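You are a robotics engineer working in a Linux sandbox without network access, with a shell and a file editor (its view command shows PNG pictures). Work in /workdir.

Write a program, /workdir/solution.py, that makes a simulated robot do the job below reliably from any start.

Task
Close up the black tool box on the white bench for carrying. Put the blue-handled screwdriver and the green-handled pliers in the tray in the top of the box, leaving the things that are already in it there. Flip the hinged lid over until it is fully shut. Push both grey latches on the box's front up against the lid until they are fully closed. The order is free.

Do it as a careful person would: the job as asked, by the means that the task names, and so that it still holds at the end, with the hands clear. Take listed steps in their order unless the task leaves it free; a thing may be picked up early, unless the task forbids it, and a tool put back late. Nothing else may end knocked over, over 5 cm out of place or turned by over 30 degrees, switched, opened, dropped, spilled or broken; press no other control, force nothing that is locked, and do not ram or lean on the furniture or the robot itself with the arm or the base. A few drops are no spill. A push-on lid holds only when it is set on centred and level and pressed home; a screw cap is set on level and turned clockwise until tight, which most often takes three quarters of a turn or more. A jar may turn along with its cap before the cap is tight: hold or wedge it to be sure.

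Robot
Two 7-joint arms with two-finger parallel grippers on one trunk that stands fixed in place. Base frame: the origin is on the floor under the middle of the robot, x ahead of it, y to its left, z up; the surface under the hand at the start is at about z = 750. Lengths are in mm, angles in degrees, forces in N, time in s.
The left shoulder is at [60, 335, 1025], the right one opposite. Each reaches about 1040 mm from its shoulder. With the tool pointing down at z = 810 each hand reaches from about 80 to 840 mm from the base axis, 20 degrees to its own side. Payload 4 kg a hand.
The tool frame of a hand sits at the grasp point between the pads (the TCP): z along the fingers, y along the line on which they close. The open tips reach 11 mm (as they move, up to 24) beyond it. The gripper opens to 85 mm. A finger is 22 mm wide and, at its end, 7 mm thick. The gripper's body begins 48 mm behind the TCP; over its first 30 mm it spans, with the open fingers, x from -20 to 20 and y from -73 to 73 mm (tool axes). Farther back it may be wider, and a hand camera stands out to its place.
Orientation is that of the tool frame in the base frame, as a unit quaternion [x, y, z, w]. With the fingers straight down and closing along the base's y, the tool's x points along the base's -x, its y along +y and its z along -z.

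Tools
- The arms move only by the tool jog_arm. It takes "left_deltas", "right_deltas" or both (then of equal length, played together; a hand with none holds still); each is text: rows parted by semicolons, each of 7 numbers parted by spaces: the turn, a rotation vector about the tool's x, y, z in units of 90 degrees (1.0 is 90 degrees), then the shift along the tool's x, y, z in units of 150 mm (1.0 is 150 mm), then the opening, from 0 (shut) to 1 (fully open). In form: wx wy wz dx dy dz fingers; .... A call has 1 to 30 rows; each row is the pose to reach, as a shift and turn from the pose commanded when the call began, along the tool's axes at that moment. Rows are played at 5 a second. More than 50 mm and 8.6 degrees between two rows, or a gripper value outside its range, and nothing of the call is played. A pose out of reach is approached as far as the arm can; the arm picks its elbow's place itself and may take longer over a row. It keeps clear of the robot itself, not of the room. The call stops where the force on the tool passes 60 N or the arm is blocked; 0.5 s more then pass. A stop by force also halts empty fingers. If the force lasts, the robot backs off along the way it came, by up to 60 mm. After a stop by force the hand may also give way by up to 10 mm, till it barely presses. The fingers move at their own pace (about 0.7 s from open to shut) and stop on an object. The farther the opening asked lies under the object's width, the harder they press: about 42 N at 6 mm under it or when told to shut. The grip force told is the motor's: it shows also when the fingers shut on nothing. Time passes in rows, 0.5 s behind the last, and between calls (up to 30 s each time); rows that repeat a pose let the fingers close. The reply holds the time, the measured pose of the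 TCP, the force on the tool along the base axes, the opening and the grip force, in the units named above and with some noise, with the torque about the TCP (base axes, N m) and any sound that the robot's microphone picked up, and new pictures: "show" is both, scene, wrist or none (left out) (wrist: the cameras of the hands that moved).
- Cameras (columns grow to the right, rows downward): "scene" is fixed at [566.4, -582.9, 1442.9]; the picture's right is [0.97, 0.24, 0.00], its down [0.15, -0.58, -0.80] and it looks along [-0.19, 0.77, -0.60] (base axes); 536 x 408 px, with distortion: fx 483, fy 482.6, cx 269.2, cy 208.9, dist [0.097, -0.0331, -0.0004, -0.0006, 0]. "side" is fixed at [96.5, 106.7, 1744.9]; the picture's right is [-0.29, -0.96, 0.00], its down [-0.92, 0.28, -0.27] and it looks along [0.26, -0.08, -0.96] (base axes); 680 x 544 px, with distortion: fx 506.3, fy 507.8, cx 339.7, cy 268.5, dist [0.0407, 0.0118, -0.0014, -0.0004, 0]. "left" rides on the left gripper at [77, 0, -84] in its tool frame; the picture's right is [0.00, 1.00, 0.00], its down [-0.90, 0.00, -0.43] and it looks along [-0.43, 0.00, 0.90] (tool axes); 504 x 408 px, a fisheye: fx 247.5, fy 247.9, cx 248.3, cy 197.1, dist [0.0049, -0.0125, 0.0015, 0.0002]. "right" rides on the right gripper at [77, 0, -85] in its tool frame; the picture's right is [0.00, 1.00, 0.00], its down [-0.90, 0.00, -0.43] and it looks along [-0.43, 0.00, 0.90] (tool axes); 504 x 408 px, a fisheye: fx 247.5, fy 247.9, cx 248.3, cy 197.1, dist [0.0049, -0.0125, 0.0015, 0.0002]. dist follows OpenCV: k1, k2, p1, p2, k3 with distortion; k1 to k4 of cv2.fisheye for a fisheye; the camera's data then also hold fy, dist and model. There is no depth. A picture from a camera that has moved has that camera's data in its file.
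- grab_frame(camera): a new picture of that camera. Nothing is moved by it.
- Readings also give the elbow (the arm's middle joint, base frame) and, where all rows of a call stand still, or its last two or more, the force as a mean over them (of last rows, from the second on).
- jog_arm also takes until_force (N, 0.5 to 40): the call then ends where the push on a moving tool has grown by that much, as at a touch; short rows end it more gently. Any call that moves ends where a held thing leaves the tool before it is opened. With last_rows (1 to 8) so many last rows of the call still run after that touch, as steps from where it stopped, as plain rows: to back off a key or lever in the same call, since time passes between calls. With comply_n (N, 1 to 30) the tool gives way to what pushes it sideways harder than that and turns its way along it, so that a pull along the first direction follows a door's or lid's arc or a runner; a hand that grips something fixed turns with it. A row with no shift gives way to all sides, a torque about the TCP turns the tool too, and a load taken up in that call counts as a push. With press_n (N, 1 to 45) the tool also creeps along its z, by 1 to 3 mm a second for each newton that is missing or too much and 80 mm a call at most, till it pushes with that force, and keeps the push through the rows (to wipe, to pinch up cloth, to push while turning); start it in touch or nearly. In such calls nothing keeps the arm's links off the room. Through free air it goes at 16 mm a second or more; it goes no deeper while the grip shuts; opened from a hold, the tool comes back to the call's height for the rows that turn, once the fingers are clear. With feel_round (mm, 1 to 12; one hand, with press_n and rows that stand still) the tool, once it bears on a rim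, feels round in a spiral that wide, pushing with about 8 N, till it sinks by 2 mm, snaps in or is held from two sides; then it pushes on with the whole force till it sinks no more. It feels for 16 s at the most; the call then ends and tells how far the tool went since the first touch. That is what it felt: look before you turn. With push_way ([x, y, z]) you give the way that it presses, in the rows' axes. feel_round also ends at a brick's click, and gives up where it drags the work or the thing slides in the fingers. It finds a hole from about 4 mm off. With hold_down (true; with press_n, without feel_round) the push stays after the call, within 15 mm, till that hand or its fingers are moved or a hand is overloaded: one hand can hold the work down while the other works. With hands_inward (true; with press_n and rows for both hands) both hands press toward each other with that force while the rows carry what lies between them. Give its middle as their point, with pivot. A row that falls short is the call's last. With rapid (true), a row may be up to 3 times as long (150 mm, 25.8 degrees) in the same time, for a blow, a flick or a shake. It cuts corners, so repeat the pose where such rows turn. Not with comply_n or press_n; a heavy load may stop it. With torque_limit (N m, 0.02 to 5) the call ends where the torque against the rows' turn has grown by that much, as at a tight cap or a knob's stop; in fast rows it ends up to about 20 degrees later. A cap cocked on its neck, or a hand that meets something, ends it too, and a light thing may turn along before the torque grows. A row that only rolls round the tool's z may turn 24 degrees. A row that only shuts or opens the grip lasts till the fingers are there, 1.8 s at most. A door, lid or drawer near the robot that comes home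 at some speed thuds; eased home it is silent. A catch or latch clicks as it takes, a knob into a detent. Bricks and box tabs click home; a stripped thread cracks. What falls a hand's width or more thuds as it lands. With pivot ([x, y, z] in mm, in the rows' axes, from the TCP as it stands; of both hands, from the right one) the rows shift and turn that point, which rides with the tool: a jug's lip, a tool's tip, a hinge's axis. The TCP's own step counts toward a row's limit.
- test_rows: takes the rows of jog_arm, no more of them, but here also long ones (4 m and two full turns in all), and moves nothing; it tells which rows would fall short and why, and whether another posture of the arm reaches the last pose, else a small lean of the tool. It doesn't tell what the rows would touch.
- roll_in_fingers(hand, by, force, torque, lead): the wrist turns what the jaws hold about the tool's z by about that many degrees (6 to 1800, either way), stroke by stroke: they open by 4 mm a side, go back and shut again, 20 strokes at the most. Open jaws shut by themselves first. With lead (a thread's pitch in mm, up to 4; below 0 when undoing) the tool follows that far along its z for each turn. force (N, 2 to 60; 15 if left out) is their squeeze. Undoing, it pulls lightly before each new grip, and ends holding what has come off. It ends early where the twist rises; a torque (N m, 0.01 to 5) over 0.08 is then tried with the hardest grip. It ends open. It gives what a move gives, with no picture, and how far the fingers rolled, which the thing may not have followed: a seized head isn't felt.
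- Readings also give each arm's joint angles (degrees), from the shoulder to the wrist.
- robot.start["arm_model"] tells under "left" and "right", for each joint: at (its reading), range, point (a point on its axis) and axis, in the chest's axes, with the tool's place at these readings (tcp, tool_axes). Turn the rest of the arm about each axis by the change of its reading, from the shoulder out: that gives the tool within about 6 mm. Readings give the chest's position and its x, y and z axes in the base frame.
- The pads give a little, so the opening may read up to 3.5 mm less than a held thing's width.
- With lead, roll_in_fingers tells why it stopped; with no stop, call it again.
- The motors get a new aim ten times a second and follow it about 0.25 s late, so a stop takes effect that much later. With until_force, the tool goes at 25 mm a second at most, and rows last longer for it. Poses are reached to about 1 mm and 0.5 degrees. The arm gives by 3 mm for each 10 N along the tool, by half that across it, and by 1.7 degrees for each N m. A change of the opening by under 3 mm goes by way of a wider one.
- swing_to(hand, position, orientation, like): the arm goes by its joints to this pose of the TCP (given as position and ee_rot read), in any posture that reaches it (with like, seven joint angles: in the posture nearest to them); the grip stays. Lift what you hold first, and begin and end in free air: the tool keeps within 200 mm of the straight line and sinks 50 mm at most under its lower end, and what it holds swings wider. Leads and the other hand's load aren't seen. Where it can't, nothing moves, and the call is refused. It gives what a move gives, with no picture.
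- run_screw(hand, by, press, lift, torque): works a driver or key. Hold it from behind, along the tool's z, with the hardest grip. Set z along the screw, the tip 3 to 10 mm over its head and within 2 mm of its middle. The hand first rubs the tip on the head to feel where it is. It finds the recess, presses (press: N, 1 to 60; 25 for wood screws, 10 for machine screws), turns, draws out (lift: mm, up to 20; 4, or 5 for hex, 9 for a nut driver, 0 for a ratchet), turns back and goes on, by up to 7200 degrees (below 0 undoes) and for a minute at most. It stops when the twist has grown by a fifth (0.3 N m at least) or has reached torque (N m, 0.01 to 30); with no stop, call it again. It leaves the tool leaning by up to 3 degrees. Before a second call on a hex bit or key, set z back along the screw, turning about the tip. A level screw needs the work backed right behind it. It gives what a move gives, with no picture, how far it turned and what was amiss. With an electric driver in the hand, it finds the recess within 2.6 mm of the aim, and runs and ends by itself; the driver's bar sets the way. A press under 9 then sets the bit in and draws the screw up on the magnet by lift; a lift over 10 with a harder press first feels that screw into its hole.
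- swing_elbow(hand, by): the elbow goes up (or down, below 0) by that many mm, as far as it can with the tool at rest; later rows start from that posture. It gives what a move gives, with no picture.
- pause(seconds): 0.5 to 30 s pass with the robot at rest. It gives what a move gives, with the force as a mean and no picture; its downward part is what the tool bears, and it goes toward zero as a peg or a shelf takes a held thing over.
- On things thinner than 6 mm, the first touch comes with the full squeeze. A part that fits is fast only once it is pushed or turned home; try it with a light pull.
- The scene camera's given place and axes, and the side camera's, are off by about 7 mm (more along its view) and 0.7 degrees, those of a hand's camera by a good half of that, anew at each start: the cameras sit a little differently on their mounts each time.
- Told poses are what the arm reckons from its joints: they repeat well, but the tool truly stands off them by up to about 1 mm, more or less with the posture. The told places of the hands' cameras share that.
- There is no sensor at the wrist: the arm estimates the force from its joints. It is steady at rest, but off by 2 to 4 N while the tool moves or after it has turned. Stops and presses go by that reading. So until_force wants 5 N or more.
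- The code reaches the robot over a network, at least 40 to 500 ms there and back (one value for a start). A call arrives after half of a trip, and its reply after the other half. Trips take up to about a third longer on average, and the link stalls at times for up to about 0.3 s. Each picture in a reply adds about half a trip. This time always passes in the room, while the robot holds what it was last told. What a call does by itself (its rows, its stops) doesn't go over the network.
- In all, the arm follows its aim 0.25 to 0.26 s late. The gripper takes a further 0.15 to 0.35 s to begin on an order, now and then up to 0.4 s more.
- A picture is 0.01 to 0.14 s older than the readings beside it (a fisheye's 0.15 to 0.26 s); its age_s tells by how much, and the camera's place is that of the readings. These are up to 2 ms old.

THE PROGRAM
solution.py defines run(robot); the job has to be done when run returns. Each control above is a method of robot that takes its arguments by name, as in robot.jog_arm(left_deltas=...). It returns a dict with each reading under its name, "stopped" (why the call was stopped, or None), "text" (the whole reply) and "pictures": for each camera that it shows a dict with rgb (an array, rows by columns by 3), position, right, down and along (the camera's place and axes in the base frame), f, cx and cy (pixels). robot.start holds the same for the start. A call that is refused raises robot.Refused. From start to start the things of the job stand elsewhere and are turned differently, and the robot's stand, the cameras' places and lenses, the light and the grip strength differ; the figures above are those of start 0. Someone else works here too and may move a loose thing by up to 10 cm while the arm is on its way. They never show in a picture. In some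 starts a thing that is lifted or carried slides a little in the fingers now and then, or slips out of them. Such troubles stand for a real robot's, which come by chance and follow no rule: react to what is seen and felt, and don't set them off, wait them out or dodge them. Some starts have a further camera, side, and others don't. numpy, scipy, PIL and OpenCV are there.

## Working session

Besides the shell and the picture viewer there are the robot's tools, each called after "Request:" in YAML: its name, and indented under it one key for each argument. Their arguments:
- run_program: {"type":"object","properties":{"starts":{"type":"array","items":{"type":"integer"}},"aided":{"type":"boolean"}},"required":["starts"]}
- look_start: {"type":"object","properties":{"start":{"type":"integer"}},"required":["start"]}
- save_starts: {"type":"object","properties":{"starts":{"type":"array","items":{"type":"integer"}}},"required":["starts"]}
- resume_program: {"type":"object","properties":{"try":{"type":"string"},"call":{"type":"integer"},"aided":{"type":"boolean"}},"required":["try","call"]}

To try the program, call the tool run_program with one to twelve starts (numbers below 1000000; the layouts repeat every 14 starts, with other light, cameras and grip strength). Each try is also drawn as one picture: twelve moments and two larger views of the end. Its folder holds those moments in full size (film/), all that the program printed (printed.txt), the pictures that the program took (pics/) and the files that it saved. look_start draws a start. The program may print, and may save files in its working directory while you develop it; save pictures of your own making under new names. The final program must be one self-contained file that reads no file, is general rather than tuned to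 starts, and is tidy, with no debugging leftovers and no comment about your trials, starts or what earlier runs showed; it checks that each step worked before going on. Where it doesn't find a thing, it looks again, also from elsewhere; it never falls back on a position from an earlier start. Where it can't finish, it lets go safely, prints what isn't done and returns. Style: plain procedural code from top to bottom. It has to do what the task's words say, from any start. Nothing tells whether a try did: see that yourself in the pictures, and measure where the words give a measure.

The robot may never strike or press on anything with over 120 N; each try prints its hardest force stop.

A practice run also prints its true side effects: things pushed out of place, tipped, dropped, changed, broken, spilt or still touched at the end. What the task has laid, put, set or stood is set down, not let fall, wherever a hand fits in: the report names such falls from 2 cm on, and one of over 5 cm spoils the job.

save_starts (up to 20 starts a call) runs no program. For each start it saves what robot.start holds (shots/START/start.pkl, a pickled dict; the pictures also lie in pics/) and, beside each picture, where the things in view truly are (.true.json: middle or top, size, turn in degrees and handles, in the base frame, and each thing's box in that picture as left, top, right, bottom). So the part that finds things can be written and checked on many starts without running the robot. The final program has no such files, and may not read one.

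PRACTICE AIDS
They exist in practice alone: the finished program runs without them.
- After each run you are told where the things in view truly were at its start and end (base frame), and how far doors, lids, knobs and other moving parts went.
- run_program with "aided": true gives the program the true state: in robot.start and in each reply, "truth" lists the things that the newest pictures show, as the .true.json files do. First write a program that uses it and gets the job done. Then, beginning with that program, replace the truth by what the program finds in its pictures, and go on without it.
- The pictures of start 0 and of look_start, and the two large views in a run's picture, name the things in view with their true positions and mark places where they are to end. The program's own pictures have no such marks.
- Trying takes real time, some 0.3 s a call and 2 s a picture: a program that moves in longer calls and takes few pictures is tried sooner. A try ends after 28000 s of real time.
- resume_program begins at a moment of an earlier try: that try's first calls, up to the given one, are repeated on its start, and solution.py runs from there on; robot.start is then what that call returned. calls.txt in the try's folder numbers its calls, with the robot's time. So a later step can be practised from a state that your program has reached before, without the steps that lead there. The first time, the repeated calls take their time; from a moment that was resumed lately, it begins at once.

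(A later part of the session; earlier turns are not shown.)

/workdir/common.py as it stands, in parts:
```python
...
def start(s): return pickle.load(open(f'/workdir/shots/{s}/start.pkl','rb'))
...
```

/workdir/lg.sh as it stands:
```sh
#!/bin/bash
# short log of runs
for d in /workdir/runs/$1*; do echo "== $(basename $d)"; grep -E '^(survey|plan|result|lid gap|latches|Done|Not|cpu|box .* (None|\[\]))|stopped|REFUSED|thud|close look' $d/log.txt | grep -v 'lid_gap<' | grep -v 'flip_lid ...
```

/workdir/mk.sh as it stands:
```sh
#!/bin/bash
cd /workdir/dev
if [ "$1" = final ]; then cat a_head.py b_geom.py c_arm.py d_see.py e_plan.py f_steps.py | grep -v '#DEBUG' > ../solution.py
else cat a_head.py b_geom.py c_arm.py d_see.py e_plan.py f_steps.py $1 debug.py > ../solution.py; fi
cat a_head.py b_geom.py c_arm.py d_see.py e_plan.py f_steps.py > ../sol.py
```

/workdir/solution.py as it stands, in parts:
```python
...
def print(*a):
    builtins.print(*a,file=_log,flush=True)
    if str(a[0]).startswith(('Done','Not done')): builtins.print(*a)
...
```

Request:
run_program:
  starts: [200,201,202,203,204,205,206,207,208,209,210,211]

```text
start 200: the program ran to its end; ended at 350 s after 124 calls; force stops 0; side effects: none; picture: runs/019_start200/film.png
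truly, at the start (base frame, mm): blue screwdriver middle [358.0, 157.0, 762.0], turned 88.0 degrees; tool box tray top [505.0, -20.0, 836.0], turned 90.0 degrees; green pliers middle [279.0, -2.0, 756.0], turned -88.0 degrees; tool box lid middle [693.0, -20.0, 975.0], turned to 119.0 degrees (shut 0.0, open 119.0); left tool box latch middle [353.0, -170.0, 860.0], turned to 75.4 degrees (shut 0.0, open 165.0); right tool box latch middle [353.0, 130.0, 860.0], turned to 75.4 degrees (shut 0.0, open 165.0); marking crayon middle [447.0, 29.0, 843.0], turned 96.0 degrees; tool tray middle [505.0, -20.0, 847.0], turned 90.0 degrees; steel bracket middle [571.0, 100.0, 844.0], turned 90.0 degrees; open tool box middle [503.0, -20.0, 815.0], turned 90.0 degrees; pale coir ply middle [365.0, -379.0, 752.0], its own corners [[196.0, -315.0, 752.0], [199.0, -414.0, 752.0], [532.0, -476.0, 752.0], [537.0, -293.0, 752.0]], 100% lying open; long coir sheet middle [375.0, -379.0, 751.0], its own corners [[176.0, -314.0, 751.0], [178.0, -414.0, 751.0], [572.0, -476.0, 751.0], [579.0, -296.0, 751.0]], 100% lying open
truly, at the end (base frame, mm): blue screwdriver middle [502.0, 89.0, 848.0], turned 89.0 degrees; tool box tray top [505.0, -20.0, 836.0], turned 90.0 degrees; green pliers middle [513.0, -135.0, 842.0], turned -91.0 degrees; tool box lid middle [503.0, -20.0, 902.0], turned to -0.0 degrees (shut 0.0, open 119.0); left tool box latch middle [387.0, -170.0, 885.0], turned to 0.0 degrees (shut 0.0, open 165.0); right tool box latch middle [386.0, 130.0, 885.0], turned to 0.1 degrees (shut 0.0, open 165.0); kitchen scale middle [380.0, 460.0, 759.0], turned 90.0 degrees; pale coir ply middle [365.0, -379.0, 752.0], its own corners [[196.0, -315.0, 752.0], [199.0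, -414.0, 752.0], [532.0, -476.0, 752.0], [537.0, -293.0, 752.0]], 100% lying open; long coir sheet middle [375.0, -379.0, 751.0], its own corners [[176.0, -314.0, 751.0], [178.0, -414.0, 751.0], [572.0, -476.0, 751.0], [579.0, -296.0, 751.0]], 100% lying open; measuring jug middle [635.0, 390.0, 822.0], turned -30.0 degrees; wooden stirring stick middle [460.0, 335.0, 753.0], turned 2.0 degrees
truly, parts that move: tool box lid turns from 0 (shut) to 119 (open) degrees: 119 at the start, -0 to 119 on the way, -0 at the end; left tool box latch turns from 0 (shut) to 165 (open) degrees: 75.4 at the start, 0 to 75.9 on the way, 0 at the end; right tool box latch turns from 0 (shut) to 165 (open) degrees: 75.4 at the start, 0.1 to 76 on the way, 0.1 at the end; water spray trigger turns from 0 (shut) to 20 (open) degrees: -0 at the start, -0 to -0 on the way, -0 at the end; kitchen scale tare button slides from 0 (shut) to 2 (open) mm: -0 at the start, -0 to -0 on the way, -0 at the end
Done: both tools are in the tray, the lid is shut and both latches are closed.

start 201: the program ran to its end; ended at 275 s after 96 calls; force stops 0; side effects: none; picture: runs/019_start201/film.png
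truly, at the start (base frame, mm): blue screwdriver middle [345.0, 139.0, 762.0], turned -128.0 degrees; tool box tray top [581.0, -20.0, 836.0], turned 90.0 degrees; green pliers middle [363.0, -127.0, 756.0], turned 122.0 degrees; tool box lid middle [769.0, -20.0, 975.0], turned to 119.0 degrees (shut 0.0, open 119.0); left tool box latch middle [429.0, -170.0, 860.0], turned to 75.4 degrees (shut 0.0, open 165.0); right tool box latch middle [429.0, 130.0, 860.0], turned to 75.4 degrees (shut 0.0, open 165.0); marking crayon middle [523.0, 29.0, 843.0], turned 96.0 degrees; steel bracket middle [647.0, 100.0, 844.0], turned 90.0 degrees; tool tray middle [581.0, -20.0, 847.0], turned 90.0 degrees; wooden stirring stick middle [460.0, 335.0, 753.0], turned 2.0 degrees; open tool box middle [579.0, -20.0, 815.0], turned 90.0 degrees; measuring jug middle [635.0, 390.0, 822.0], turned -30.0 degrees; water spray trigger middle [629.0, 520.0, 930.0], turned to -0.0 degrees (shut 0.0, open 20.0)
truly, at the end (base frame, mm): blue screwdriver middle [626.0, -78.0, 848.0], turned -91.0 degrees; tool box tray top [581.0, -20.0, 836.0], turned 90.0 degrees; green pliers middle [577.0, -133.0, 842.0], turned 89.0 degrees; tool box lid middle [579.0, -20.0, 902.0], turned to -0.0 degrees (shut 0.0, open 119.0); left tool box latch middle [463.0, -170.0, 885.0], turned to 0.0 degrees (shut 0.0, open 165.0); right tool box latch middle [463.0, 130.0, 885.0], turned to -0.0 degrees (shut 0.0, open 165.0); water spray trigger middle [629.0, 520.0, 930.0], turned to -0.0 degrees (shut 0.0, open 20.0); kitchen scale middle [380.0, 460.0, 759.0], turned 90.0 degrees; kitchen scale tare button middle [466.0, 515.0, 769.0], slid to -0.0 (shut 0.0, open 2.0); pale coir ply middle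 [365.0, -379.0, 752.0], its own corners [[196.0, -315.0, 752.0], [199.0, -414.0, 752.0], [532.0, -476.0, 752.0], [537.0, -293.0, 752.0]], 100% lying open; long coir sheet middle [375.0, -379.0, 751.0], its own corners [[176.0, -314.0, 751.0], [178.0, -414.0, 751.0], [572.0, -476.0, 751.0], [579.0, -296.0, 751.0]], 100% lying open; measuring jug middle [635.0, 390.0, 822.0], turned -30.0 degrees; wooden stirring stick middle [460.0, 335.0, 753.0], turned 2.0 degrees
truly, parts that move: tool box lid turns from 0 (shut) to 119 (open) degrees: 119 at the start, -0 to 119 on the way, -0 at the end; left tool box latch turns from 0 (shut) to 165 (open) degrees: 75.4 at the start, 0 to 75.9 on the way, 0 at the end; right tool box latch turns from 0 (shut) to 165 (open) degrees: 75.4 at the start, -0 to 76 on the way, -0 at the end; water spray trigger turns from 0 (shut) to 20 (open) degrees: -0 at the start, -0 to -0 on the way, -0 at the end; kitchen scale tare button slides from 0 (shut) to 2 (open) mm: -0 at the start, -0 to -0 on the way, -0 at the end
Done: both tools are in the tray, the lid is shut and both latches are closed.

start 202: the program ran to its end; ended at 300 s after 97 calls; force stops 0; side effects: none; picture: runs/019_start202/film.png
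truly, at the start (base frame, mm): blue screwdriver middle [369.0, 169.0, 762.0], turned 99.0 degrees; tool box tray top [587.0, -20.0, 836.0], turned 90.0 degrees; green pliers middle [301.0, -7.0, 756.0], turned -144.0 degrees; tool box lid middle [775.0, -20.0, 975.0], turned to 119.0 degrees (shut 0.0, open 119.0); left tool box latch middle [435.0, -170.0, 860.0], turned to 75.4 degrees (shut 0.0, open 165.0); right tool box latch middle [435.0, 130.0, 860.0], turned to 75.4 degrees (shut 0.0, open 165.0); marking crayon middle [529.0, 29.0, 843.0], turned 96.0 degrees
truly, at the end (base frame, mm): blue screwdriver middle [584.0, 90.0, 848.0], turned 90.0 degrees; tool box tray top [587.0, -20.0, 836.0], turned 90.0 degrees; green pliers middle [584.0, -134.0, 842.0], turned 90.0 degrees; tool box lid middle [585.0, -20.0, 902.0], turned to -0.0 degrees (shut 0.0, open 119.0); left tool box latch middle [469.0, -170.0, 885.0], turned to 0.0 degrees (shut 0.0, open 165.0); right tool box latch middle [468.0, 130.0, 885.0], turned to 0.1 degrees (shut 0.0, open 165.0); water spray trigger middle [629.0, 520.0, 930.0], turned to -0.0 degrees (shut 0.0, open 20.0); kitchen scale middle [380.0, 460.0, 759.0], turned 90.0 degrees; kitchen scale tare button middle [466.0, 515.0, 769.0], slid to -0.0 (shut 0.0, open 2.0); pale coir ply middle [365.0, -379.0, 752.0], its own corners [[196.0, -315.0, 752.0], [199.0, -414.0, 752.0], [532.0, -476.0, 752.0], [537.0, -293.0, 752.0]], 100% lying open; long coir sheet middle [375.0, -379.0, 751.0], its own corners [[176.0, -314.0, 751.0], [178.0, -414.0, 751.0], [572.0, -476.0, 751.0], [579.0, -296.0, 751.0]], 100% lying open; measuring jug middle [635.0, 390.0, 822.0], turned -30.0 degrees; wooden stirring stick middle [460.0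, 335.0, 753.0], turned 2.0 degrees
truly, parts that move: tool box lid turns from 0 (shut) to 119 (open) degrees: 119 at the start, -0 to 119 on the way, -0 at the end; left tool box latch turns from 0 (shut) to 165 (open) degrees: 75.4 at the start, 0 to 76 on the way, 0 at the end; right tool box latch turns from 0 (shut) to 165 (open) degrees: 75.4 at the start, 0.1 to 76.2 on the way, 0.1 at the end; water spray trigger turns from 0 (shut) to 20 (open) degrees: -0 at the start, -0 to -0 on the way, -0 at the end; kitchen scale tare button slides from 0 (shut) to 2 (open) mm: -0 at the start, -0 to -0 on the way, -0 at the end
Done: both tools are in the tray, the lid is shut and both latches are closed.

start 203: the program ran to its end; ended at 432 s after 141 calls; force stops 0; side effects: none; picture: runs/019_start203/film.png
truly, at the start (base frame, mm): blue screwdriver middle [314.0, 110.0, 762.0], turned 8.0 degrees; tool box tray top [570.0, 30.0, 836.0], turned 90.0 degrees; green pliers middle [323.0, -30.0, 756.0], turned 180.0 degrees; tool box lid middle [758.0, 30.0, 975.0], turned to 119.0 degrees (shut 0.0, open 119.0); left tool box latch middle [418.0, -120.0, 860.0], turned to 75.4 degrees (shut 0.0, open 165.0); right tool box latch middle [418.0, 180.0, 860.0], turned to 75.4 degrees (shut 0.0, open 165.0); marking crayon middle [512.0, 79.0, 843.0], turned 96.0 degrees; steel bracket middle [636.0, 150.0, 844.0], turned 90.0 degrees; tool tray middle [570.0, 30.0, 847.0], turned 90.0 degrees; open tool box middle [568.0, 30.0, 815.0], turned 90.0 degrees; wooden stirring stick middle [460.0, 385.0, 753.0], turned 2.0 degrees; measuring jug middle [635.0, 440.0, 822.0], turned -30.0 degrees
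truly, at the end (base frame, mm): blue screwdriver middle [619.0, -87.0, 848.0], turned -90.0 degrees; tool box tray top [570.0, 30.0, 836.0], turned 90.0 degrees; green pliers middle [564.0, -82.0, 842.0], turned 90.0 degrees; tool box lid middle [568.0, 30.0, 902.0], turned to -0.0 degrees (shut 0.0, open 119.0); left tool box latch middle [452.0, -120.0, 885.0], turned to 0.0 degrees (shut 0.0, open 165.0); right tool box latch middle [451.0, 180.0, 885.0], turned to 0.1 degrees (shut 0.0, open 165.0); water spray trigger middle [629.0, 570.0, 930.0], turned to -0.0 degrees (shut 0.0, open 20.0); kitchen scale middle [380.0, 510.0, 759.0], turned 90.0 degrees; wooden stirring stick middle [460.0, 385.0, 753.0], turned 2.0 degrees; measuring jug middle [635.0, 440.0, 822.0], turned -30.0 degrees; pale coir ply middle [365.0, -329.0, 752.0], its own corners [[196.0, -265.0, 752.0], [199.0, -364.0, 752.0], [532.0, -426.0, 752.0], [537.0, -243.0, 752.0]], 100% lying open; long coir sheet middle [375.0, -329.0, 751.0], its own corners [[176.0, -264.0, 751.0], [178.0, -364.0, 751.0], [572.0, -426.0, 751.0], [579.0, -246.0, 751.0]], 100% lying open; kitchen scale tare button middle [466.0, 565.0, 769.0], slid to -0.0 (shut 0.0, open 2.0)
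truly, parts that move: tool box lid turns from 0 (shut) to 119 (open) degrees: 119 at the start, -0 to 119 on the way, -0 at the end; left tool box latch turns from 0 (shut) to 165 (open) degrees: 75.4 at the start, 0 to 75.9 on the way, 0 at the end; right tool box latch turns from 0 (shut) to 165 (open) degrees: 75.4 at the start, 0.1 to 76.1 on the way, 0.1 at the end; water spray trigger turns from 0 (shut) to 20 (open) degrees: -0 at the start, -0 to -0 on the way, -0 at the end; kitchen scale tare button slides from 0 (shut) to 2 (open) mm: -0 at the start, -0 to -0 on the way, -0 at the end
Done: both tools are in the tray, the lid is shut and both latches are closed.

start 204: the program ran to its end; ended at 307 s after 99 calls; force stops 0; side effects: none; picture: runs/019_start204/film.png
truly, at the start (base frame, mm): blue screwdriver middle [372.0, 161.0, 762.0], turned 93.0 degrees; tool box tray top [588.0, -20.0, 836.0], turned 90.0 degrees; green pliers middle [338.0, -123.0, 756.0], turned -98.0 degrees; tool box lid middle [776.0, -20.0, 975.0], turned to 119.0 degrees (shut 0.0, open 119.0); left tool box latch middle [436.0, -170.0, 860.0], turned to 75.4 degrees (shut 0.0, open 165.0); right tool box latch middle [436.0, 130.0, 860.0], turned to 75.4 degrees (shut 0.0, open 165.0); marking crayon middle [530.0, 29.0, 843.0], turned 96.0 degrees
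truly, at the end (base frame, mm): blue screwdriver middle [585.0, 90.0, 848.0], turned 90.0 degrees; tool box tray top [588.0, -20.0, 836.0], turned 90.0 degrees; green pliers middle [584.0, -135.0, 842.0], turned 89.0 degrees; tool box lid middle [586.0, -20.0, 902.0], turned to -0.0 degrees (shut 0.0, open 119.0); left tool box latch middle [470.0, -170.0, 885.0], turned to 0.0 degrees (shut 0.0, open 165.0); right tool box latch middle [470.0, 130.0, 885.0], turned to -0.0 degrees (shut 0.0, open 165.0); water spray trigger middle [629.0, 520.0, 930.0], turned to -0.0 degrees (shut 0.0, open 20.0); kitchen scale middle [380.0, 460.0, 759.0], turned 90.0 degrees; kitchen scale tare button middle [466.0, 515.0, 769.0], slid to -0.0 (shut 0.0, open 2.0); pale coir ply middle [365.0, -379.0, 752.0], its own corners [[196.0, -315.0, 752.0], [199.0, -414.0, 752.0], [532.0, -476.0, 752.0], [537.0, -293.0, 752.0]], 100% lying open; long coir sheet middle [375.0, -379.0, 751.0], its own corners [[176.0, -314.0, 751.0], [178.0, -414.0, 751.0], [572.0, -476.0, 751.0], [579.0, -296.0, 751.0]], 100% lying open; measuring jug middle [635.0, 390.0, 822.0], turned -30.0 degrees; wooden stirring stick middle [460.0, 335.0, 753.0], turned 2.0 degrees
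truly, parts that move: tool box lid turns from 0 (shut) to 119 (open) degrees: 119 at the start, -0 to 119 on the way, -0 at the end; left tool box latch turns from 0 (shut) to 165 (open) degrees: 75.4 at the start, 0 to 76 on the way, 0 at the end; right tool box latch turns from 0 (shut) to 165 (open) degrees: 75.4 at the start, -0 to 76.1 on the way, -0 at the end; water spray trigger turns from 0 (shut) to 20 (open) degrees: -0 at the start, -0 to -0 on the way, -0 at the end; kitchen scale tare button slides from 0 (shut) to 2 (open) mm: -0 at the start, -0 to -0 on the way, -0 at the end
Done: both tools are in the tray, the lid is shut and both latches are closed.

start 205: the program ran to its end; ended at 316 s after 116 calls; force stops 0; side effects: none; picture: runs/019_start205/film.png
truly, at the start (base frame, mm): blue screwdriver middle [320.0, 67.0, 762.0], turned -4.0 degrees; tool box tray top [540.0, 23.0, 836.0], turned 90.0 degrees; green pliers middle [306.0, -94.0, 756.0], turned 133.0 degrees; tool box lid middle [728.0, 23.0, 975.0], turned to 119.0 degrees (shut 0.0, open 119.0); left tool box latch middle [388.0, -127.0, 860.0], turned to 75.4 degrees (shut 0.0, open 165.0); right tool box latch middle [388.0, 173.0, 860.0], turned to 75.4 degrees (shut 0.0, open 165.0); marking crayon middle [482.0, 72.0, 843.0], turned 96.0 degrees; steel bracket middle [606.0, 143.0, 844.0], turned 90.0 degrees; tool tray middle [540.0, 23.0, 847.0], turned 90.0 degrees; open tool box middle [538.0, 23.0, 815.0], turned 90.0 degrees; wooden stirring stick middle [460.0, 335.0, 753.0], turned 2.0 degrees; measuring jug middle [635.0, 390.0, 822.0], turned -30.0 degrees; water spray trigger middle [629.0, 520.0, 930.0], turned to -0.0 degrees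 (shut 0.0, open 20.0); kitchen scale middle [380.0, 460.0, 759.0], turned 90.0 degrees
truly, at the end (base frame, mm): blue screwdriver middle [534.0, 133.0, 848.0], turned 90.0 degrees; tool box tray top [540.0, 23.0, 836.0], turned 90.0 degrees; green pliers middle [536.0, -94.0, 842.0], turned 90.0 degrees; tool box lid middle [538.0, 23.0, 902.0], turned to -0.0 degrees (shut 0.0, open 119.0); left tool box latch middle [422.0, -127.0, 885.0], turned to -0.0 degrees (shut 0.0, open 165.0); right tool box latch middle [421.0, 173.0, 885.0], turned to 0.1 degrees (shut 0.0, open 165.0); water spray trigger middle [629.0, 520.0, 930.0], turned to -0.0 degrees (shut 0.0, open 20.0); kitchen scale middle [380.0, 460.0, 759.0], turned 90.0 degrees; kitchen scale tare button middle [466.0, 515.0, 769.0], slid to -0.0 (shut 0.0, open 2.0); pale coir ply middle [365.0, -379.0, 752.0], its own corners [[196.0, -315.0, 752.0], [199.0, -414.0, 752.0], [532.0, -476.0, 752.0], [537.0, -293.0, 752.0]], 100% lying open; long coir sheet middle [375.0, -379.0, 751.0], its own corners [[176.0, -314.0, 751.0], [178.0, -414.0, 751.0], [572.0, -476.0, 751.0], [579.0, -296.0, 751.0]], 100% lying open; measuring jug middle [635.0, 390.0, 822.0], turned -30.0 degrees; wooden stirring stick middle [460.0, 335.0, 753.0], turned 2.0 degrees
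truly, parts that move: tool box lid turns from 0 (shut) to 119 (open) degrees: 119 at the start, -0 to 119 on the way, -0 at the end; left tool box latch turns from 0 (shut) to 165 (open) degrees: 75.4 at the start, -0 to 76.1 on the way, -0 at the end; right tool box latch turns from 0 (shut) to 165 (open) degrees: 75.4 at the start, 0.1 to 76.2 on the way, 0.1 at the end; water spray trigger turns from 0 (shut) to 20 (open) degrees: -0 at the start, -0 to -0 on the way, -0 at the end; kitchen scale tare button slides from 0 (shut) to 2 (open) mm: -0 at the start, -0 to -0 on the way, -0 at the end
Done: both tools are in the tray, the lid is shut and both latches are closed.

start 206: the program ran to its end; ended at 312 s after 109 calls; force stops 0; side effects: none; picture: runs/019_start206/film.png
truly, at the start (base frame, mm): blue screwdriver middle [362.0, 20.0, 762.0], turned 103.0 degrees; tool box tray top [602.0, -20.0, 836.0], turned 90.0 degrees; green pliers middle [384.0, -144.0, 756.0], turned -172.0 degrees; tool box lid middle [790.0, -20.0, 975.0], turned to 119.0 degrees (shut 0.0, open 119.0); left tool box latch middle [450.0, -170.0, 860.0], turned to 75.4 degrees (shut 0.0, open 165.0); right tool box latch middle [450.0, 130.0, 860.0], turned to 75.4 degrees (shut 0.0, open 165.0); marking crayon middle [544.0, 29.0, 843.0], turned 96.0 degrees; steel bracket middle [668.0, 100.0, 844.0], turned 90.0 degrees; wooden stirring stick middle [460.0, 335.0, 753.0], turned 2.0 degrees; tool tray middle [602.0, -20.0, 847.0], turned 90.0 degrees; measuring jug middle [635.0, 390.0, 822.0], turned -30.0 degrees; open tool box middle [600.0, -20.0, 815.0], turned 90.0 degrees; water spray trigger middle [629.0, 520.0, 930.0], turned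 to -0.0 degrees (shut 0.0, open 20.0); kitchen scale middle [380.0, 460.0, 759.0], turned 90.0 degrees
truly, at the end (base frame, mm): blue screwdriver middle [597.0, 81.0, 848.0], turned 90.0 degrees; tool box tray top [602.0, -20.0, 836.0], turned 90.0 degrees; green pliers middle [599.0, -136.0, 842.0], turned 89.0 degrees; tool box lid middle [600.0, -20.0, 902.0], turned to -0.0 degrees (shut 0.0, open 119.0); left tool box latch middle [484.0, -170.0, 885.0], turned to 0.0 degrees (shut 0.0, open 165.0); right tool box latch middle [483.0, 130.0, 885.0], turned to 0.1 degrees (shut 0.0, open 165.0); water spray trigger middle [629.0, 520.0, 930.0], turned to -0.0 degrees (shut 0.0, open 20.0); kitchen scale middle [380.0, 460.0, 759.0], turned 90.0 degrees; kitchen scale tare button middle [466.0, 515.0, 769.0], slid to -0.0 (shut 0.0, open 2.0); pale coir ply middle [365.0, -379.0, 752.0], its own corners [[196.0, -315.0, 752.0], [199.0, -414.0, 752.0], [532.0, -476.0, 752.0], [537.0, -293.0, 752.0]], 100% lying open; long coir sheet middle [375.0, -379.0, 751.0], its own corners [[176.0, -314.0, 751.0], [178.0, -414.0, 751.0], [572.0, -476.0, 751.0], [579.0, -296.0, 751.0]], 100% lying open; measuring jug middle [635.0, 390.0, 822.0], turned -30.0 degrees; wooden stirring stick middle [460.0, 335.0, 753.0], turned 2.0 degrees
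truly, parts that move: tool box lid turns from 0 (shut) to 119 (open) degrees: 119 at the start, -0 to 119 on the way, -0 at the end; left tool box latch turns from 0 (shut) to 165 (open) degrees: 75.4 at the start, 0 to 76 on the way, 0 at the end; right tool box latch turns from 0 (shut) to 165 (open) degrees: 75.4 at the start, 0.1 to 76.1 on the way, 0.1 at the end; water spray trigger turns from 0 (shut) to 20 (open) degrees: -0 at the start, -0 to -0 on the way, -0 at the end; kitchen scale tare button slides from 0 (shut) to 2 (open) mm: -0 at the start, -0 to -0 on the way, -0 at the end
Done: both tools are in the tray, the lid is shut and both latches are closed.

start 207: the program ran to its end; ended at 275 s after 100 calls; force stops 0; side effects: none; picture: runs/019_start207/film.png
truly, at the start (base frame, mm): blue screwdriver middle [304.0, 113.0, 762.0], turned 165.0 degrees; tool box tray top [540.0, 69.0, 836.0], turned 90.0 degrees; green pliers middle [331.0, -45.0, 756.0], turned -89.0 degrees; tool box lid middle [728.0, 69.0, 975.0], turned to 119.0 degrees (shut 0.0, open 119.0); left tool box latch middle [388.0, -81.0, 860.0], turned to 75.4 degrees (shut 0.0, open 165.0); right tool box latch middle [388.0, 219.0, 860.0], turned to 75.4 degrees (shut 0.0, open 165.0); tool tray middle [540.0, 69.0, 847.0], turned 90.0 degrees; marking crayon middle [482.0, 118.0, 843.0], turned 96.0 degrees; open tool box middle [538.0, 69.0, 815.0], turned 90.0 degrees; steel bracket middle [606.0, 189.0, 844.0], turned 90.0 degrees; long coir sheet middle [375.0, -329.0, 751.0], its own corners [[176.0, -264.0, 751.0], [178.0, -364.0, 751.0], [572.0, -426.0, 751.0], [579.0, -246.0, 751.0]], 100% lying open; pale coir ply middle [365.0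, -329.0, 752.0], its own corners [[196.0, -265.0, 752.0], [199.0, -364.0, 752.0], [532.0, -426.0, 752.0], [537.0, -243.0, 752.0]], 100% lying open; wooden stirring stick middle [460.0, 385.0, 753.0], turned 2.0 degrees; tiny coir wisp middle [216.0, -248.0, 754.0]
truly, at the end (base frame, mm): blue screwdriver middle [537.0, 176.0, 848.0], turned 90.0 degrees; tool box tray top [540.0, 69.0, 836.0], turned 90.0 degrees; green pliers middle [549.0, -47.0, 842.0], turned -90.0 degrees; tool box lid middle [538.0, 69.0, 902.0], turned to -0.0 degrees (shut 0.0, open 119.0); left tool box latch middle [422.0, -81.0, 885.0], turned to 0.0 degrees (shut 0.0, open 165.0); right tool box latch middle [421.0, 219.0, 885.0], turned to 0.1 degrees (shut 0.0, open 165.0); kitchen scale middle [380.0, 510.0, 759.0], turned 90.0 degrees; wooden stirring stick middle [460.0, 385.0, 753.0], turned 2.0 degrees; measuring jug middle [635.0, 440.0, 822.0], turned -30.0 degrees; pale coir ply middle [365.0, -329.0, 752.0], its own corners [[196.0, -265.0, 752.0], [199.0, -364.0, 752.0], [532.0, -426.0, 752.0], [537.0, -243.0, 752.0]], 100% lying open; long coir sheet middle [375.0, -329.0, 751.0], its own corners [[176.0, -264.0, 751.0], [178.0, -364.0, 751.0], [572.0, -426.0, 751.0], [579.0, -246.0, 751.0]], 100% lying open; kitchen scale tare button middle [466.0, 565.0, 769.0], slid to -0.0 (shut 0.0, open 2.0)
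truly, parts that move: tool box lid turns from 0 (shut) to 119 (open) degrees: 119 at the start, -0 to 119 on the way, -0 at the end; left tool box latch turns from 0 (shut) to 165 (open) degrees: 75.4 at the start, 0 to 75.9 on the way, 0 at the end; right tool box latch turns from 0 (shut) to 165 (open) degrees: 75.4 at the start, 0.1 to 76 on the way, 0.1 at the end; water spray trigger turns from 0 (shut) to 20 (open) degrees: -0 at the start, -0 to -0 on the way, -0 at the end; kitchen scale tare button slides from 0 (shut) to 2 (open) mm: -0 at the start, -0 to -0 on the way, -0 at the end
Done: both tools are in the tray, the lid is shut and both latches are closed.

start 208: the program ran to its end; ended at 305 s after 100 calls; force stops 0; side effects: none; picture: runs/019_start208/film.png
truly, at the start (base frame, mm): blue screwdriver middle [350.0, 246.0, 762.0], turned -138.0 degrees; tool box tray top [601.0, 30.0, 836.0], turned 90.0 degrees; green pliers middle [355.0, -94.0, 756.0], turned -177.0 degrees; tool box lid middle [789.0, 30.0, 975.0], turned to 119.0 degrees (shut 0.0, open 119.0); left tool box latch middle [449.0, -120.0, 860.0], turned to 75.4 degrees (shut 0.0, open 165.0); right tool box latch middle [449.0, 180.0, 860.0], turned to 75.4 degrees (shut 0.0, open 165.0); marking crayon middle [543.0, 79.0, 843.0], turned 96.0 degrees; tool tray middle [601.0, 30.0, 847.0], turned 90.0 degrees; steel bracket middle [667.0, 150.0, 844.0], turned 90.0 degrees; long coir sheet middle [375.0, -329.0, 751.0], its own corners [[176.0, -264.0, 751.0], [178.0, -364.0, 751.0], [572.0, -426.0, 751.0], [579.0, -246.0, 751.0]], 100% lying open; pale coir ply middle [365.0, -329.0, 752.0], its own corners [[196.0, -265.0, 752.0],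 [199.0, -364.0, 752.0], [532.0, -426.0, 752.0], [537.0, -243.0, 752.0]], 100% lying open; wooden stirring stick middle [460.0, 385.0, 753.0], turned 2.0 degrees; open tool box middle [599.0, 30.0, 815.0], turned 90.0 degrees; tiny coir wisp middle [216.0, -248.0, 754.0]; measuring jug middle [635.0, 440.0, 822.0], turned -30.0 degrees
truly, at the end (base frame, mm): blue screwdriver middle [598.0, -83.0, 848.0], turned -90.0 degrees; tool box tray top [601.0, 30.0, 836.0], turned 90.0 degrees; green pliers middle [592.0, 149.0, 842.0], turned -90.0 degrees; tool box lid middle [599.0, 30.0, 902.0], turned to -0.0 degrees (shut 0.0, open 119.0); left tool box latch middle [483.0, -120.0, 885.0], turned to -0.0 degrees (shut 0.0, open 165.0); right tool box latch middle [482.0, 180.0, 885.0], turned to 0.1 degrees (shut 0.0, open 165.0); kitchen scale middle [380.0, 510.0, 759.0], turned 90.0 degrees; wooden stirring stick middle [460.0, 385.0, 753.0], turned 2.0 degrees; measuring jug middle [635.0, 440.0, 822.0], turned -30.0 degrees; pale coir ply middle [365.0, -329.0, 752.0], its own corners [[196.0, -265.0, 752.0], [199.0, -364.0, 752.0], [532.0, -426.0, 752.0], [537.0, -243.0, 752.0]], 100% lying open; long coir sheet middle [375.0, -329.0, 751.0], its own corners [[176.0, -264.0, 751.0], [178.0, -364.0, 751.0], [572.0, -426.0, 751.0], [579.0, -246.0, 751.0]], 100% lying open; kitchen scale tare button middle [466.0, 565.0, 769.0], slid to -0.0 (shut 0.0, open 2.0)
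truly, parts that move: tool box lid turns from 0 (shut) to 119 (open) degrees: 119 at the start, -0 to 119 on the way, -0 at the end; left tool box latch turns from 0 (shut) to 165 (open) degrees: 75.4 at the start, -0 to 76 on the way, -0 at the end; right tool box latch turns from 0 (shut) to 165 (open) degrees: 75.4 at the start, 0.1 to 76.1 on the way, 0.1 at the end; water spray trigger turns from 0 (shut) to 20 (open) degrees: -0 at the start, -0 to -0 on the way, -0 at the end; kitchen scale tare button slides from 0 (shut) to 2 (open) mm: -0 at the start, -0 to -0 on the way, -0 at the end
Done: both tools are in the tray, the lid is shut and both latches are closed.

start 209: the program ran to its end; ended at 287 s after 99 calls; force stops 0; side effects: none; picture: runs/019_start209/film.png
truly, at the start (base frame, mm): blue screwdriver middle [330.0, 168.0, 762.0], turned -3.0 degrees; tool box tray top [540.0, 25.0, 836.0], turned 90.0 degrees; green pliers middle [304.0, -43.0, 756.0], turned -157.0 degrees; tool box lid middle [728.0, 25.0, 975.0], turned to 119.0 degrees (shut 0.0, open 119.0); left tool box latch middle [388.0, -125.0, 860.0], turned to 75.4 degrees (shut 0.0, open 165.0); right tool box latch middle [388.0, 175.0, 860.0], turned to 75.4 degrees (shut 0.0, open 165.0); tool tray middle [540.0, 25.0, 847.0], turned 90.0 degrees; marking crayon middle [482.0, 74.0, 843.0], turned 96.0 degrees; open tool box middle [538.0, 25.0, 815.0], turned 90.0 degrees; steel bracket middle [606.0, 145.0, 844.0], turned 90.0 degrees; wooden stirring stick middle [460.0, 335.0, 753.0], turned 2.0 degrees; long coir sheet middle [375.0, -379.0, 751.0], its own corners [[176.0, -314.0, 751.0], [178.0, -414.0, 751.0], [572.0, -476.0, 751.0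], [579.0, -296.0, 751.0]], 100% lying open; pale coir ply middle [365.0, -379.0, 752.0], its own corners [[196.0, -315.0, 752.0], [199.0, -414.0, 752.0], [532.0, -476.0, 752.0], [537.0, -293.0, 752.0]], 100% lying open; water spray trigger middle [629.0, 520.0, 930.0], turned to -0.0 degrees (shut 0.0, open 20.0)
truly, at the end (base frame, mm): blue screwdriver middle [588.0, -26.0, 848.0], turned -91.0 degrees; tool box tray top [540.0, 25.0, 836.0], turned 90.0 degrees; green pliers middle [540.0, -91.0, 842.0], turned 89.0 degrees; tool box lid middle [538.0, 25.0, 902.0], turned to -0.0 degrees (shut 0.0, open 119.0); left tool box latch middle [422.0, -125.0, 885.0], turned to 0.0 degrees (shut 0.0, open 165.0); right tool box latch middle [421.0, 175.0, 885.0], turned to 0.1 degrees (shut 0.0, open 165.0); water spray trigger middle [629.0, 520.0, 930.0], turned to -0.0 degrees (shut 0.0, open 20.0); kitchen scale middle [380.0, 460.0, 759.0], turned 90.0 degrees; kitchen scale tare button middle [466.0, 515.0, 769.0], slid to -0.0 (shut 0.0, open 2.0); pale coir ply middle [365.0, -379.0, 752.0], its own corners [[196.0, -315.0, 752.0], [199.0, -414.0, 752.0], [532.0, -476.0, 752.0], [537.0, -293.0, 752.0]], 100% lying open; long coir sheet middle [375.0, -379.0, 751.0], its own corners [[176.0, -314.0, 751.0], [178.0, -414.0, 751.0], [572.0, -476.0, 751.0], [579.0, -296.0, 751.0]], 100% lying open; measuring jug middle [635.0, 390.0, 822.0], turned -30.0 degrees; wooden stirring stick middle [460.0, 335.0, 753.0], turned 2.0 degrees
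truly, parts that move: tool box lid turns from 0 (shut) to 119 (open) degrees: 119 at the start, -0 to 119 on the way, -0 at the end; left tool box latch turns from 0 (shut) to 165 (open) degrees: 75.4 at the start, 0 to 75.9 on the way, 0 at the end; right tool box latch turns from 0 (shut) to 165 (open) degrees: 75.4 at the start, 0.1 to 76 on the way, 0.1 at the end; water spray trigger turns from 0 (shut) to 20 (open) degrees: -0 at the start, -0 to -0 on the way, -0 at the end; kitchen scale tare button slides from 0 (shut) to 2 (open) mm: -0 at the start, -0 to -0 on the way, -0 at the end
Done: both tools are in the tray, the lid is shut and both latches are closed.

start 210: the program ran to its end; ended at 278 s after 100 calls; force stops 0; side effects: none; picture: runs/019_start210/film.png
truly, at the start (base frame, mm): blue screwdriver middle [298.0, 201.0, 762.0], turned 19.0 degrees; tool box tray top [540.0, 85.0, 836.0], turned 90.0 degrees; green pliers middle [359.0, -59.0, 756.0], turned 95.0 degrees; tool box lid middle [728.0, 85.0, 975.0], turned to 119.0 degrees (shut 0.0, open 119.0); left tool box latch middle [388.0, -65.0, 860.0], turned to 75.4 degrees (shut 0.0, open 165.0); right tool box latch middle [388.0, 235.0, 860.0], turned to 75.4 degrees (shut 0.0, open 165.0); marking crayon middle [482.0, 134.0, 843.0], turned 96.0 degrees; tool tray middle [540.0, 85.0, 847.0], turned 90.0 degrees; steel bracket middle [606.0, 205.0, 844.0], turned 90.0 degrees; open tool box middle [538.0, 85.0, 815.0], turned 90.0 degrees; wooden stirring stick middle [460.0, 385.0, 753.0], turned 2.0 degrees
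truly, at the end (base frame, mm): blue screwdriver middle [534.0, 197.0, 848.0], turned 90.0 degrees; tool box tray top [540.0, 85.0, 836.0], turned 90.0 degrees; green pliers middle [536.0, -24.0, 842.0], turned 92.0 degrees; tool box lid middle [538.0, 85.0, 902.0], turned to -0.0 degrees (shut 0.0, open 119.0); left tool box latch middle [422.0, -65.0, 885.0], turned to 0.0 degrees (shut 0.0, open 165.0); right tool box latch middle [421.0, 235.0, 885.0], turned to 0.1 degrees (shut 0.0, open 165.0); water spray trigger middle [629.0, 570.0, 930.0], turned to -0.0 degrees (shut 0.0, open 20.0); kitchen scale middle [380.0, 510.0, 759.0], turned 90.0 degrees; wooden stirring stick middle [460.0, 385.0, 753.0], turned 2.0 degrees; measuring jug middle [635.0, 440.0, 822.0], turned -30.0 degrees; pale coir ply middle [365.0, -329.0, 752.0], its own corners [[196.0, -265.0, 752.0], [199.0, -364.0, 752.0], [532.0, -426.0, 752.0], [537.0, -243.0, 752.0]], 100% lying open; long coir sheet middle [375.0, -329.0, 751.0], its own corners [[176.0, -264.0, 751.0], [178.0, -364.0, 751.0], [572.0, -426.0, 751.0], [579.0, -246.0, 751.0]], 100% lying open
truly, parts that move: tool box lid turns from 0 (shut) to 119 (open) degrees: 119 at the start, -0 to 119 on the way, -0 at the end; left tool box latch turns from 0 (shut) to 165 (open) degrees: 75.4 at the start, 0 to 75.9 on the way, 0 at the end; right tool box latch turns from 0 (shut) to 165 (open) degrees: 75.4 at the start, 0.1 to 76.1 on the way, 0.1 at the end; water spray trigger turns from 0 (shut) to 20 (open) degrees: -0 at the start, -0 to -0 on the way, -0 at the end; kitchen scale tare button slides from 0 (shut) to 2 (open) mm: -0 at the start, -0 to -0 on the way, -0 at the end
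Done: both tools are in the tray, the lid is shut and both latches are closed.

start 211: the program ran to its end; ended at 288 s after 100 calls; force stops 0; side effects: none; picture: runs/019_start211/film.png
truly, at the start (base frame, mm): blue screwdriver middle [333.0, 248.0, 762.0], turned -151.0 degrees; tool box tray top [575.0, -20.0, 836.0], turned 90.0 degrees; green pliers middle [339.0, -139.0, 756.0], turned 10.0 degrees; tool box lid middle [763.0, -20.0, 975.0], turned to 119.0 degrees (shut 0.0, open 119.0); left tool box latch middle [423.0, -170.0, 860.0], turned to 75.4 degrees (shut 0.0, open 165.0); right tool box latch middle [423.0, 130.0, 860.0], turned to 75.4 degrees (shut 0.0, open 165.0); marking crayon middle [517.0, 29.0, 843.0], turned 96.0 degrees; steel bracket middle [641.0, 100.0, 844.0], turned 90.0 degrees; tool tray middle [575.0, -20.0, 847.0], turned 90.0 degrees; open tool box middle [573.0, -20.0, 815.0], turned 90.0 degrees; wooden stirring stick middle [460.0, 335.0, 753.0], turned 2.0 degrees; measuring jug middle [635.0, 390.0, 822.0], turned -30.0 degrees
truly, at the end (base frame, mm): blue screwdriver middle [600.0, 2.0, 848.0], turned 90.0 degrees; tool box tray top [575.0, -20.0, 836.0], turned 90.0 degrees; green pliers middle [563.0, 94.0, 842.0], turned -90.0 degrees; tool box lid middle [573.0, -20.0, 902.0], turned to -0.0 degrees (shut 0.0, open 119.0); left tool box latch middle [457.0, -170.0, 885.0], turned to 0.0 degrees (shut 0.0, open 165.0); right tool box latch middle [456.0, 130.0, 885.0], turned to 0.1 degrees (shut 0.0, open 165.0); water spray trigger middle [629.0, 520.0, 930.0], turned to -0.0 degrees (shut 0.0, open 20.0); kitchen scale middle [380.0, 460.0, 759.0], turned 90.0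 degrees; kitchen scale tare button middle [466.0, 515.0, 769.0], slid to -0.0 (shut 0.0, open 2.0); pale coir ply middle [365.0, -379.0, 752.0], its own corners [[196.0, -315.0, 752.0], [199.0, -414.0, 752.0], [532.0, -476.0, 752.0], [537.0, -293.0, 752.0]], 100% lying open; long coir sheet middle [375.0, -379.0, 751.0], its own corners [[176.0, -314.0, 751.0], [178.0, -414.0, 751.0], [572.0, -476.0, 751.0], [579.0, -296.0, 751.0]], 100% lying open; measuring jug middle [635.0, 390.0, 822.0], turned -30.0 degrees; wooden stirring stick middle [460.0, 335.0, 753.0], turned 2.0 degrees
truly, parts that move: tool box lid turns from 0 (shut) to 119 (open) degrees: 119 at the start, -0 to 119 on the way, -0 at the end; left tool box latch turns from 0 (shut) to 165 (open) degrees: 75.4 at the start, 0 to 76.1 on the way, 0 at the end; right tool box latch turns from 0 (shut) to 165 (open) degrees: 75.4 at the start, 0.1 to 76.2 on the way, 0.1 at the end; water spray trigger turns from 0 (shut) to 20 (open) degrees: -0 at the start, -0 to -0 on the way, -0 at the end; kitchen scale tare button slides from 0 (shut) to 2 (open) mm: -0 at the start, -0 to -0 on the way, -0 at the end
Done: both tools are in the tray, the lid is shut and both latches are closed.
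```

```bash
cd /workdir; for s in 200 203 205 206; do ./lg.sh 019_start$s 150 | grep -vE 'latches|lid gap|Done|cpu' | grep -vE 'close look.* 0\.9[0-9]+$' ; done; echo; grep -c 'result False' runs/019*/log.txt | tr '\n' ' '; grep -h 'stopped\|REFUSED' runs/019*/log.txt | grep -v lid_gap | sed 's/ q\[.*\] / /' | cut -c1-170; grep -h 'lid gap' runs/019*/log.txt | cut -c9-13 | tr '\n' ' '
```

```text
== 019_start200
survey {'pliers': ([278, -4, 750], -87), 'screwdriver': ([357, 157, 750], 88)}
plan carry pliers right [22.  0. 26.] [ 0.  0. -1.] 52 [[-223, 17, 750], [-223, 17, 762], [-193, 17, 762], [-193, 17, 910], [12, -114, 910], [12, -114
result True
survey {'pliers': ([510, -136, 836], -91), 'screwdriver': ([357, 158, 750], 88)}
plan carry screwdriver left [-51.   9.  33.] [ 0.5  -0.35 -0.79] 39 [[-147, 179, 750], [-147, 179, 755], [-210, 116, 755], [-210, 116, 750]]
   close look screwdriver 110 [ 0.4 -2.4  0. ] [ 0.   0.  -1.3] 0.8093075194690458
   close look screwdriver 45 [-5.8 -0.3  0. ] [0.  0.  0.3] 0.7231511047075051
result True
survey {'pliers': ([510, -136, 836], -90), 'screwdriver': ([291, 100, 750], 90)}
plan carry screwdriver right [-38.   0.  26.] [ 0.  0. -1.] 51 [[-210, 121, 750], [-210, 121, 762], [-210, 121, 762], [-210, 121, 910], [0, 114, 910],
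   close look screwdriver 45 [ 1.1 -0.4  0. ] [ 0.   0.  -0.2] 0.8984308854237945
result True
survey {'pliers': ([510, -136, 836], -91), 'screwdriver': ([496, 89, 836], 95)}
== 019_start203
survey {'pliers': ([317, -31, 750], 180), 'screwdriver': ([309, 108, 750], 7)}
plan carry pliers right [22.  0. 26.] [ 0.  0. -1.] 52 [[-246, -58, 750], [-246, -58, 762], [-246, -58, 762], [-246, -58, 910], [0, -108, 910], [0, -1
   close look pliers 110 [-5.5 -0.   0. ] [0. 0. 0.] 0.8932349240348667
   close look pliers 45 [ 0.5 -0.   0. ] [0. 0. 0.] 0.8953457380461822
  #21 jog_a lead<carry r t59 p[316.6, -9.4, 896.9] F[0 1 -0] o0 q[76 26 34 107 -18 52 -123]  stopped in row 28 (right hand): the held thing left the t
result False
survey {'pliers': ([313, -39, 750], 90), 'screwdriver': ([310, 108, 750], 7)}
plan carry pliers right [22.  0. 26.] [ 0.  0. -1.] 52 [[-250, -66, 750], [-250, -66, 762], [-250, -66, 762], [-250, -66, 910], [0, -108, 910], [0, -1
   close look pliers 45 [0.5 0.  0. ] [0. 0. 0.] 0.8956792580958148
  #44 jog_a lead<carry r t133 p[312.1, -15.9, 935.3] F[-0 -0 0] o0 q[52 20 1 104 0 56 -142]  heard: thud
result False
survey {'pliers': ([308, -51, 750], 90), 'screwdriver': ([310, 108, 750], 7)}
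plan carry pliers right [22.  0. 26.] [ 0.  0. -1.] 52 [[-256, -78, 750], [-256, -78, 762], [-245, -67, 762], [-245, -67, 910], [0, -108, 910], [0, -1
   close look pliers 110 [ 2.5 -4.   0. ] [0. 0. 0.] 0.8948183897301542
   close look pliers 45 [0.5 0.  0. ] [0. 0. 0.] 0.8752034103179844
result True
survey {'pliers': ([560, -85, 836], 90), 'screwdriver': ([311, 109, 750], 7)}
plan carry screwdriver right [-38.   0.  26.] [ 0.  0. -1.] 51 [[-253, 81, 750], [-253, 81, 762], [-253, 81, 762], [-253, 81, 910], [54, -114, 910], [
result True
survey {'pliers': ([560, -85, 836], 90), 'screwdriver': ([612, -87, 836], -91)}
== 019_start205
survey {'pliers': ([306, -95, 750], 133), 'screwdriver': ([319, 65, 750], -5)}
plan carry pliers right [22.  0. 26.] [ 0.  0. -1.] 52 [[-230, -114, 750], [-230, -114, 762], [-230, -129, 762], [-230, -129, 910], [0, -108, 910], [0
   close look pliers 110 [ 1.4 -0.1  0. ] [0.  0.  0.1] 0.8994857912390548
   close look pliers 45 [-0.7 -0.5  0. ] [ 0.   0.  -0.2] 0.8904969845116634
result True
survey {'pliers': ([535, -96, 836], 90), 'screwdriver': ([319, 65, 750], -5)}
plan carry screwdriver right [-38.   0.  26.] [ 0.  0. -1.] 51 [[-217, 45, 750], [-217, 45, 762], [-217, 45, 762], [-217, 45, 910], [48, -48, 910], [4
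  #48 jog_a lead<carry r t122 p[576.4, 10.4, 937.8] F[0 0 -1] o0 q[37 47 9 54 -7 78 60]  stopped in row 20 (right hand): the held thing left the tool;
result False
survey {'pliers': ([535, -96, 836], 90), 'screwdriver': ([570, -32, 836], -93)}
plan carry screwdriver left [-38.   0.  26.] [ 0.  0. -1.] 51 [[35, -51, 836], [35, -51, 848], [35, -51, 848], [35, -51, 882], [0, 114, 882], [0, 114,
   close look screwdriver 110 [-1.5 10.5  0. ] [0.  0.  8.8] 0.8539178463914142
   close look screwdriver 45 [-0.3 -0.9  0. ] [ 0.   0.  -0.6] 0.8518144120218304
result True
survey {'pliers': ([535, -96, 836], 90), 'screwdriver': ([527, 133, 836], 97)}
== 019_start206
survey {'pliers': ([380, -148, 750], -171), 'screwdriver': ([360, 17, 750], 102)}
plan carry pliers left [27.  0. 27.] [-0.26  0.   -0.97] 52 [[-218, -123, 750], [-218, -123, 762], [-218, -108, 762], [-218, -108, 910], [6, 0, 910], 
result False
survey {'pliers': ([395, -92, 750], 178), 'screwdriver': ([360, 17, 750], 102)}
plan carry pliers left [-39.   0.  23.] [-0.5   0.   -0.87] 83 [[-204, -67, 750], [-204, -67, 762], [-234, -67, 762], [-234, -67, 910], [0, -108, 910]
result True
survey {'pliers': ([597, -140, 836], 89), 'screwdriver': ([360, 17, 750], 102)}
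plan carry screwdriver left [-38.   0.  26.] [ 0.  0. -1.] 51 [[-237, 42, 750], [-237, 42, 762], [-237, 42, 762], [-237, 42, 910], [0, 108, 910], [0, 
result True
survey {'pliers': ([597, -140, 836], 90), 'screwdriver': ([591, 79, 836], 96)}

runs/019_start200/log.txt:0 runs/019_start201/log.txt:0 runs/019_start202/log.txt:0 runs/019_start203/log.txt:2 runs/019_start204/log.txt:0 runs/019_start205/log.txt:1 runs/019_start206/log.txt:1 runs/019_start207/log.txt:0 runs/019_start208/log.txt:0 runs/019_start209/log.txt:0 runs/019_start210/log.txt:0 runs/019_start211/log.txt:0   #21 jog_a lead<carry r t59 p[316.6, -9.4, 896.9] F[0 1 -0] o0.0  stopped in row 28 (right hand): the held thing left the tool; the commanded pose is now the measured on
  #48 jog_a lead<carry r t122 p[576.4, 10.4, 937.8] F[0 0 -1] o0.0  stopped in row 20 (right hand): the held thing left the tool; the commanded pose is now the measured o
1.783 1.583 1.783 1.483 1.483 1.383 1.383 1.483 1.783 1.383 1.483 1.483 
```

```bash
cd /workdir && ./mk.sh final && wc solution.py && (python3 -m pyflakes solution.py; python3 -m pycodestyle --max-line-length=120 solution.py) 2>&1 | head; awk 'length>120{print FILENAME": "FNR}' solution.py; grep -n 'print\|open(\|DEBUG\|truth\|pickle' solution.py; python3 - <<'E'
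import ast,re
src=open('solution.py').read(); t=ast.parse(src)
names=[n.name for n in t.body if isinstance(n,ast.FunctionDef)]
for n in t.body:
    if isinstance(n,ast.Assign):
        names+=[x.id for g in n.targets for x in ast.walk(g) if isinstance(x,ast.Name)]
    if isinstance(n,(ast.Import,ast.ImportFrom)): names+=[a.asname or a.name for a in n.names]
loads=[x.id for x in ast.walk(t) if isinstance(x,ast.Name) and isinstance(x.ctx,ast.Load)]
print('unused',[n for n in names if n not in loads])
for f in ast.walk(t):
    if isinstance(f,ast.FunctionDef):
        st={x.id for x in ast.walk(f) if isinstance(x,ast.Name) and isinstance(x.ctx,ast.Store)}|{a.arg for a in f.args.args}
        ld={x.id for x in ast.walk(f) if isinstance(x,ast.Name) and isinstance(x.ctx,ast.Load)}
        if st-ld-{'_'}: print(f.name,st-ld-{'_'})
print('nodoc',[f.name for f in t.body if isinstance(f,ast.FunctionDef) and not ast.get_docstring(f)])
print([m.start() for m in re.finditer(r'\n\n\n\n',src)], [src[:m.start()].count('\n') for m in re.finditer(r'[^\n]\n\n?(def |# ----)',src)], repr(src[-40:]))
print(re.findall(r' +\n',src))
E
```

```text
 1063  6462 49997 solution.py
python3.13: No module named pyflakes
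python3.13: No module named pycodestyle
1053:        print(f"Not done: the {' and the '.join(missing)} didn't get into the tray; lid and latches are left open.")
1055:        print("Not done: the tools are in the tray, but the lid isn't shut and the latches are left open.")
1057:        print("Not done: the tools are in the tray and the lid is shut, but the latches aren't both seen closed.")
1059:        print("Done: both tools are in the tray, the lid is shut and both latches are closed.")
unused ['relative', 'run']
nodoc ['both_sides', 'turn', 'flat_pose', 'to_base', 'to_frame', 'compose', 'relative', 'shifted', 'at_height', 'backed', 'hand_pose', 'level_grid', 'carried', 'tool_balls', 'in_tray', 'finger_balls', 'ball_gaps', 'block_gaps', 'is_clear', 'way_in', 'way_out', 'holds', 'run']
[] [92, 145, 213, 277, 358, 433, 545, 564, 763, 921] 'hand in SIDE:\n        park(job, hand)\n\n\n'
[]
```

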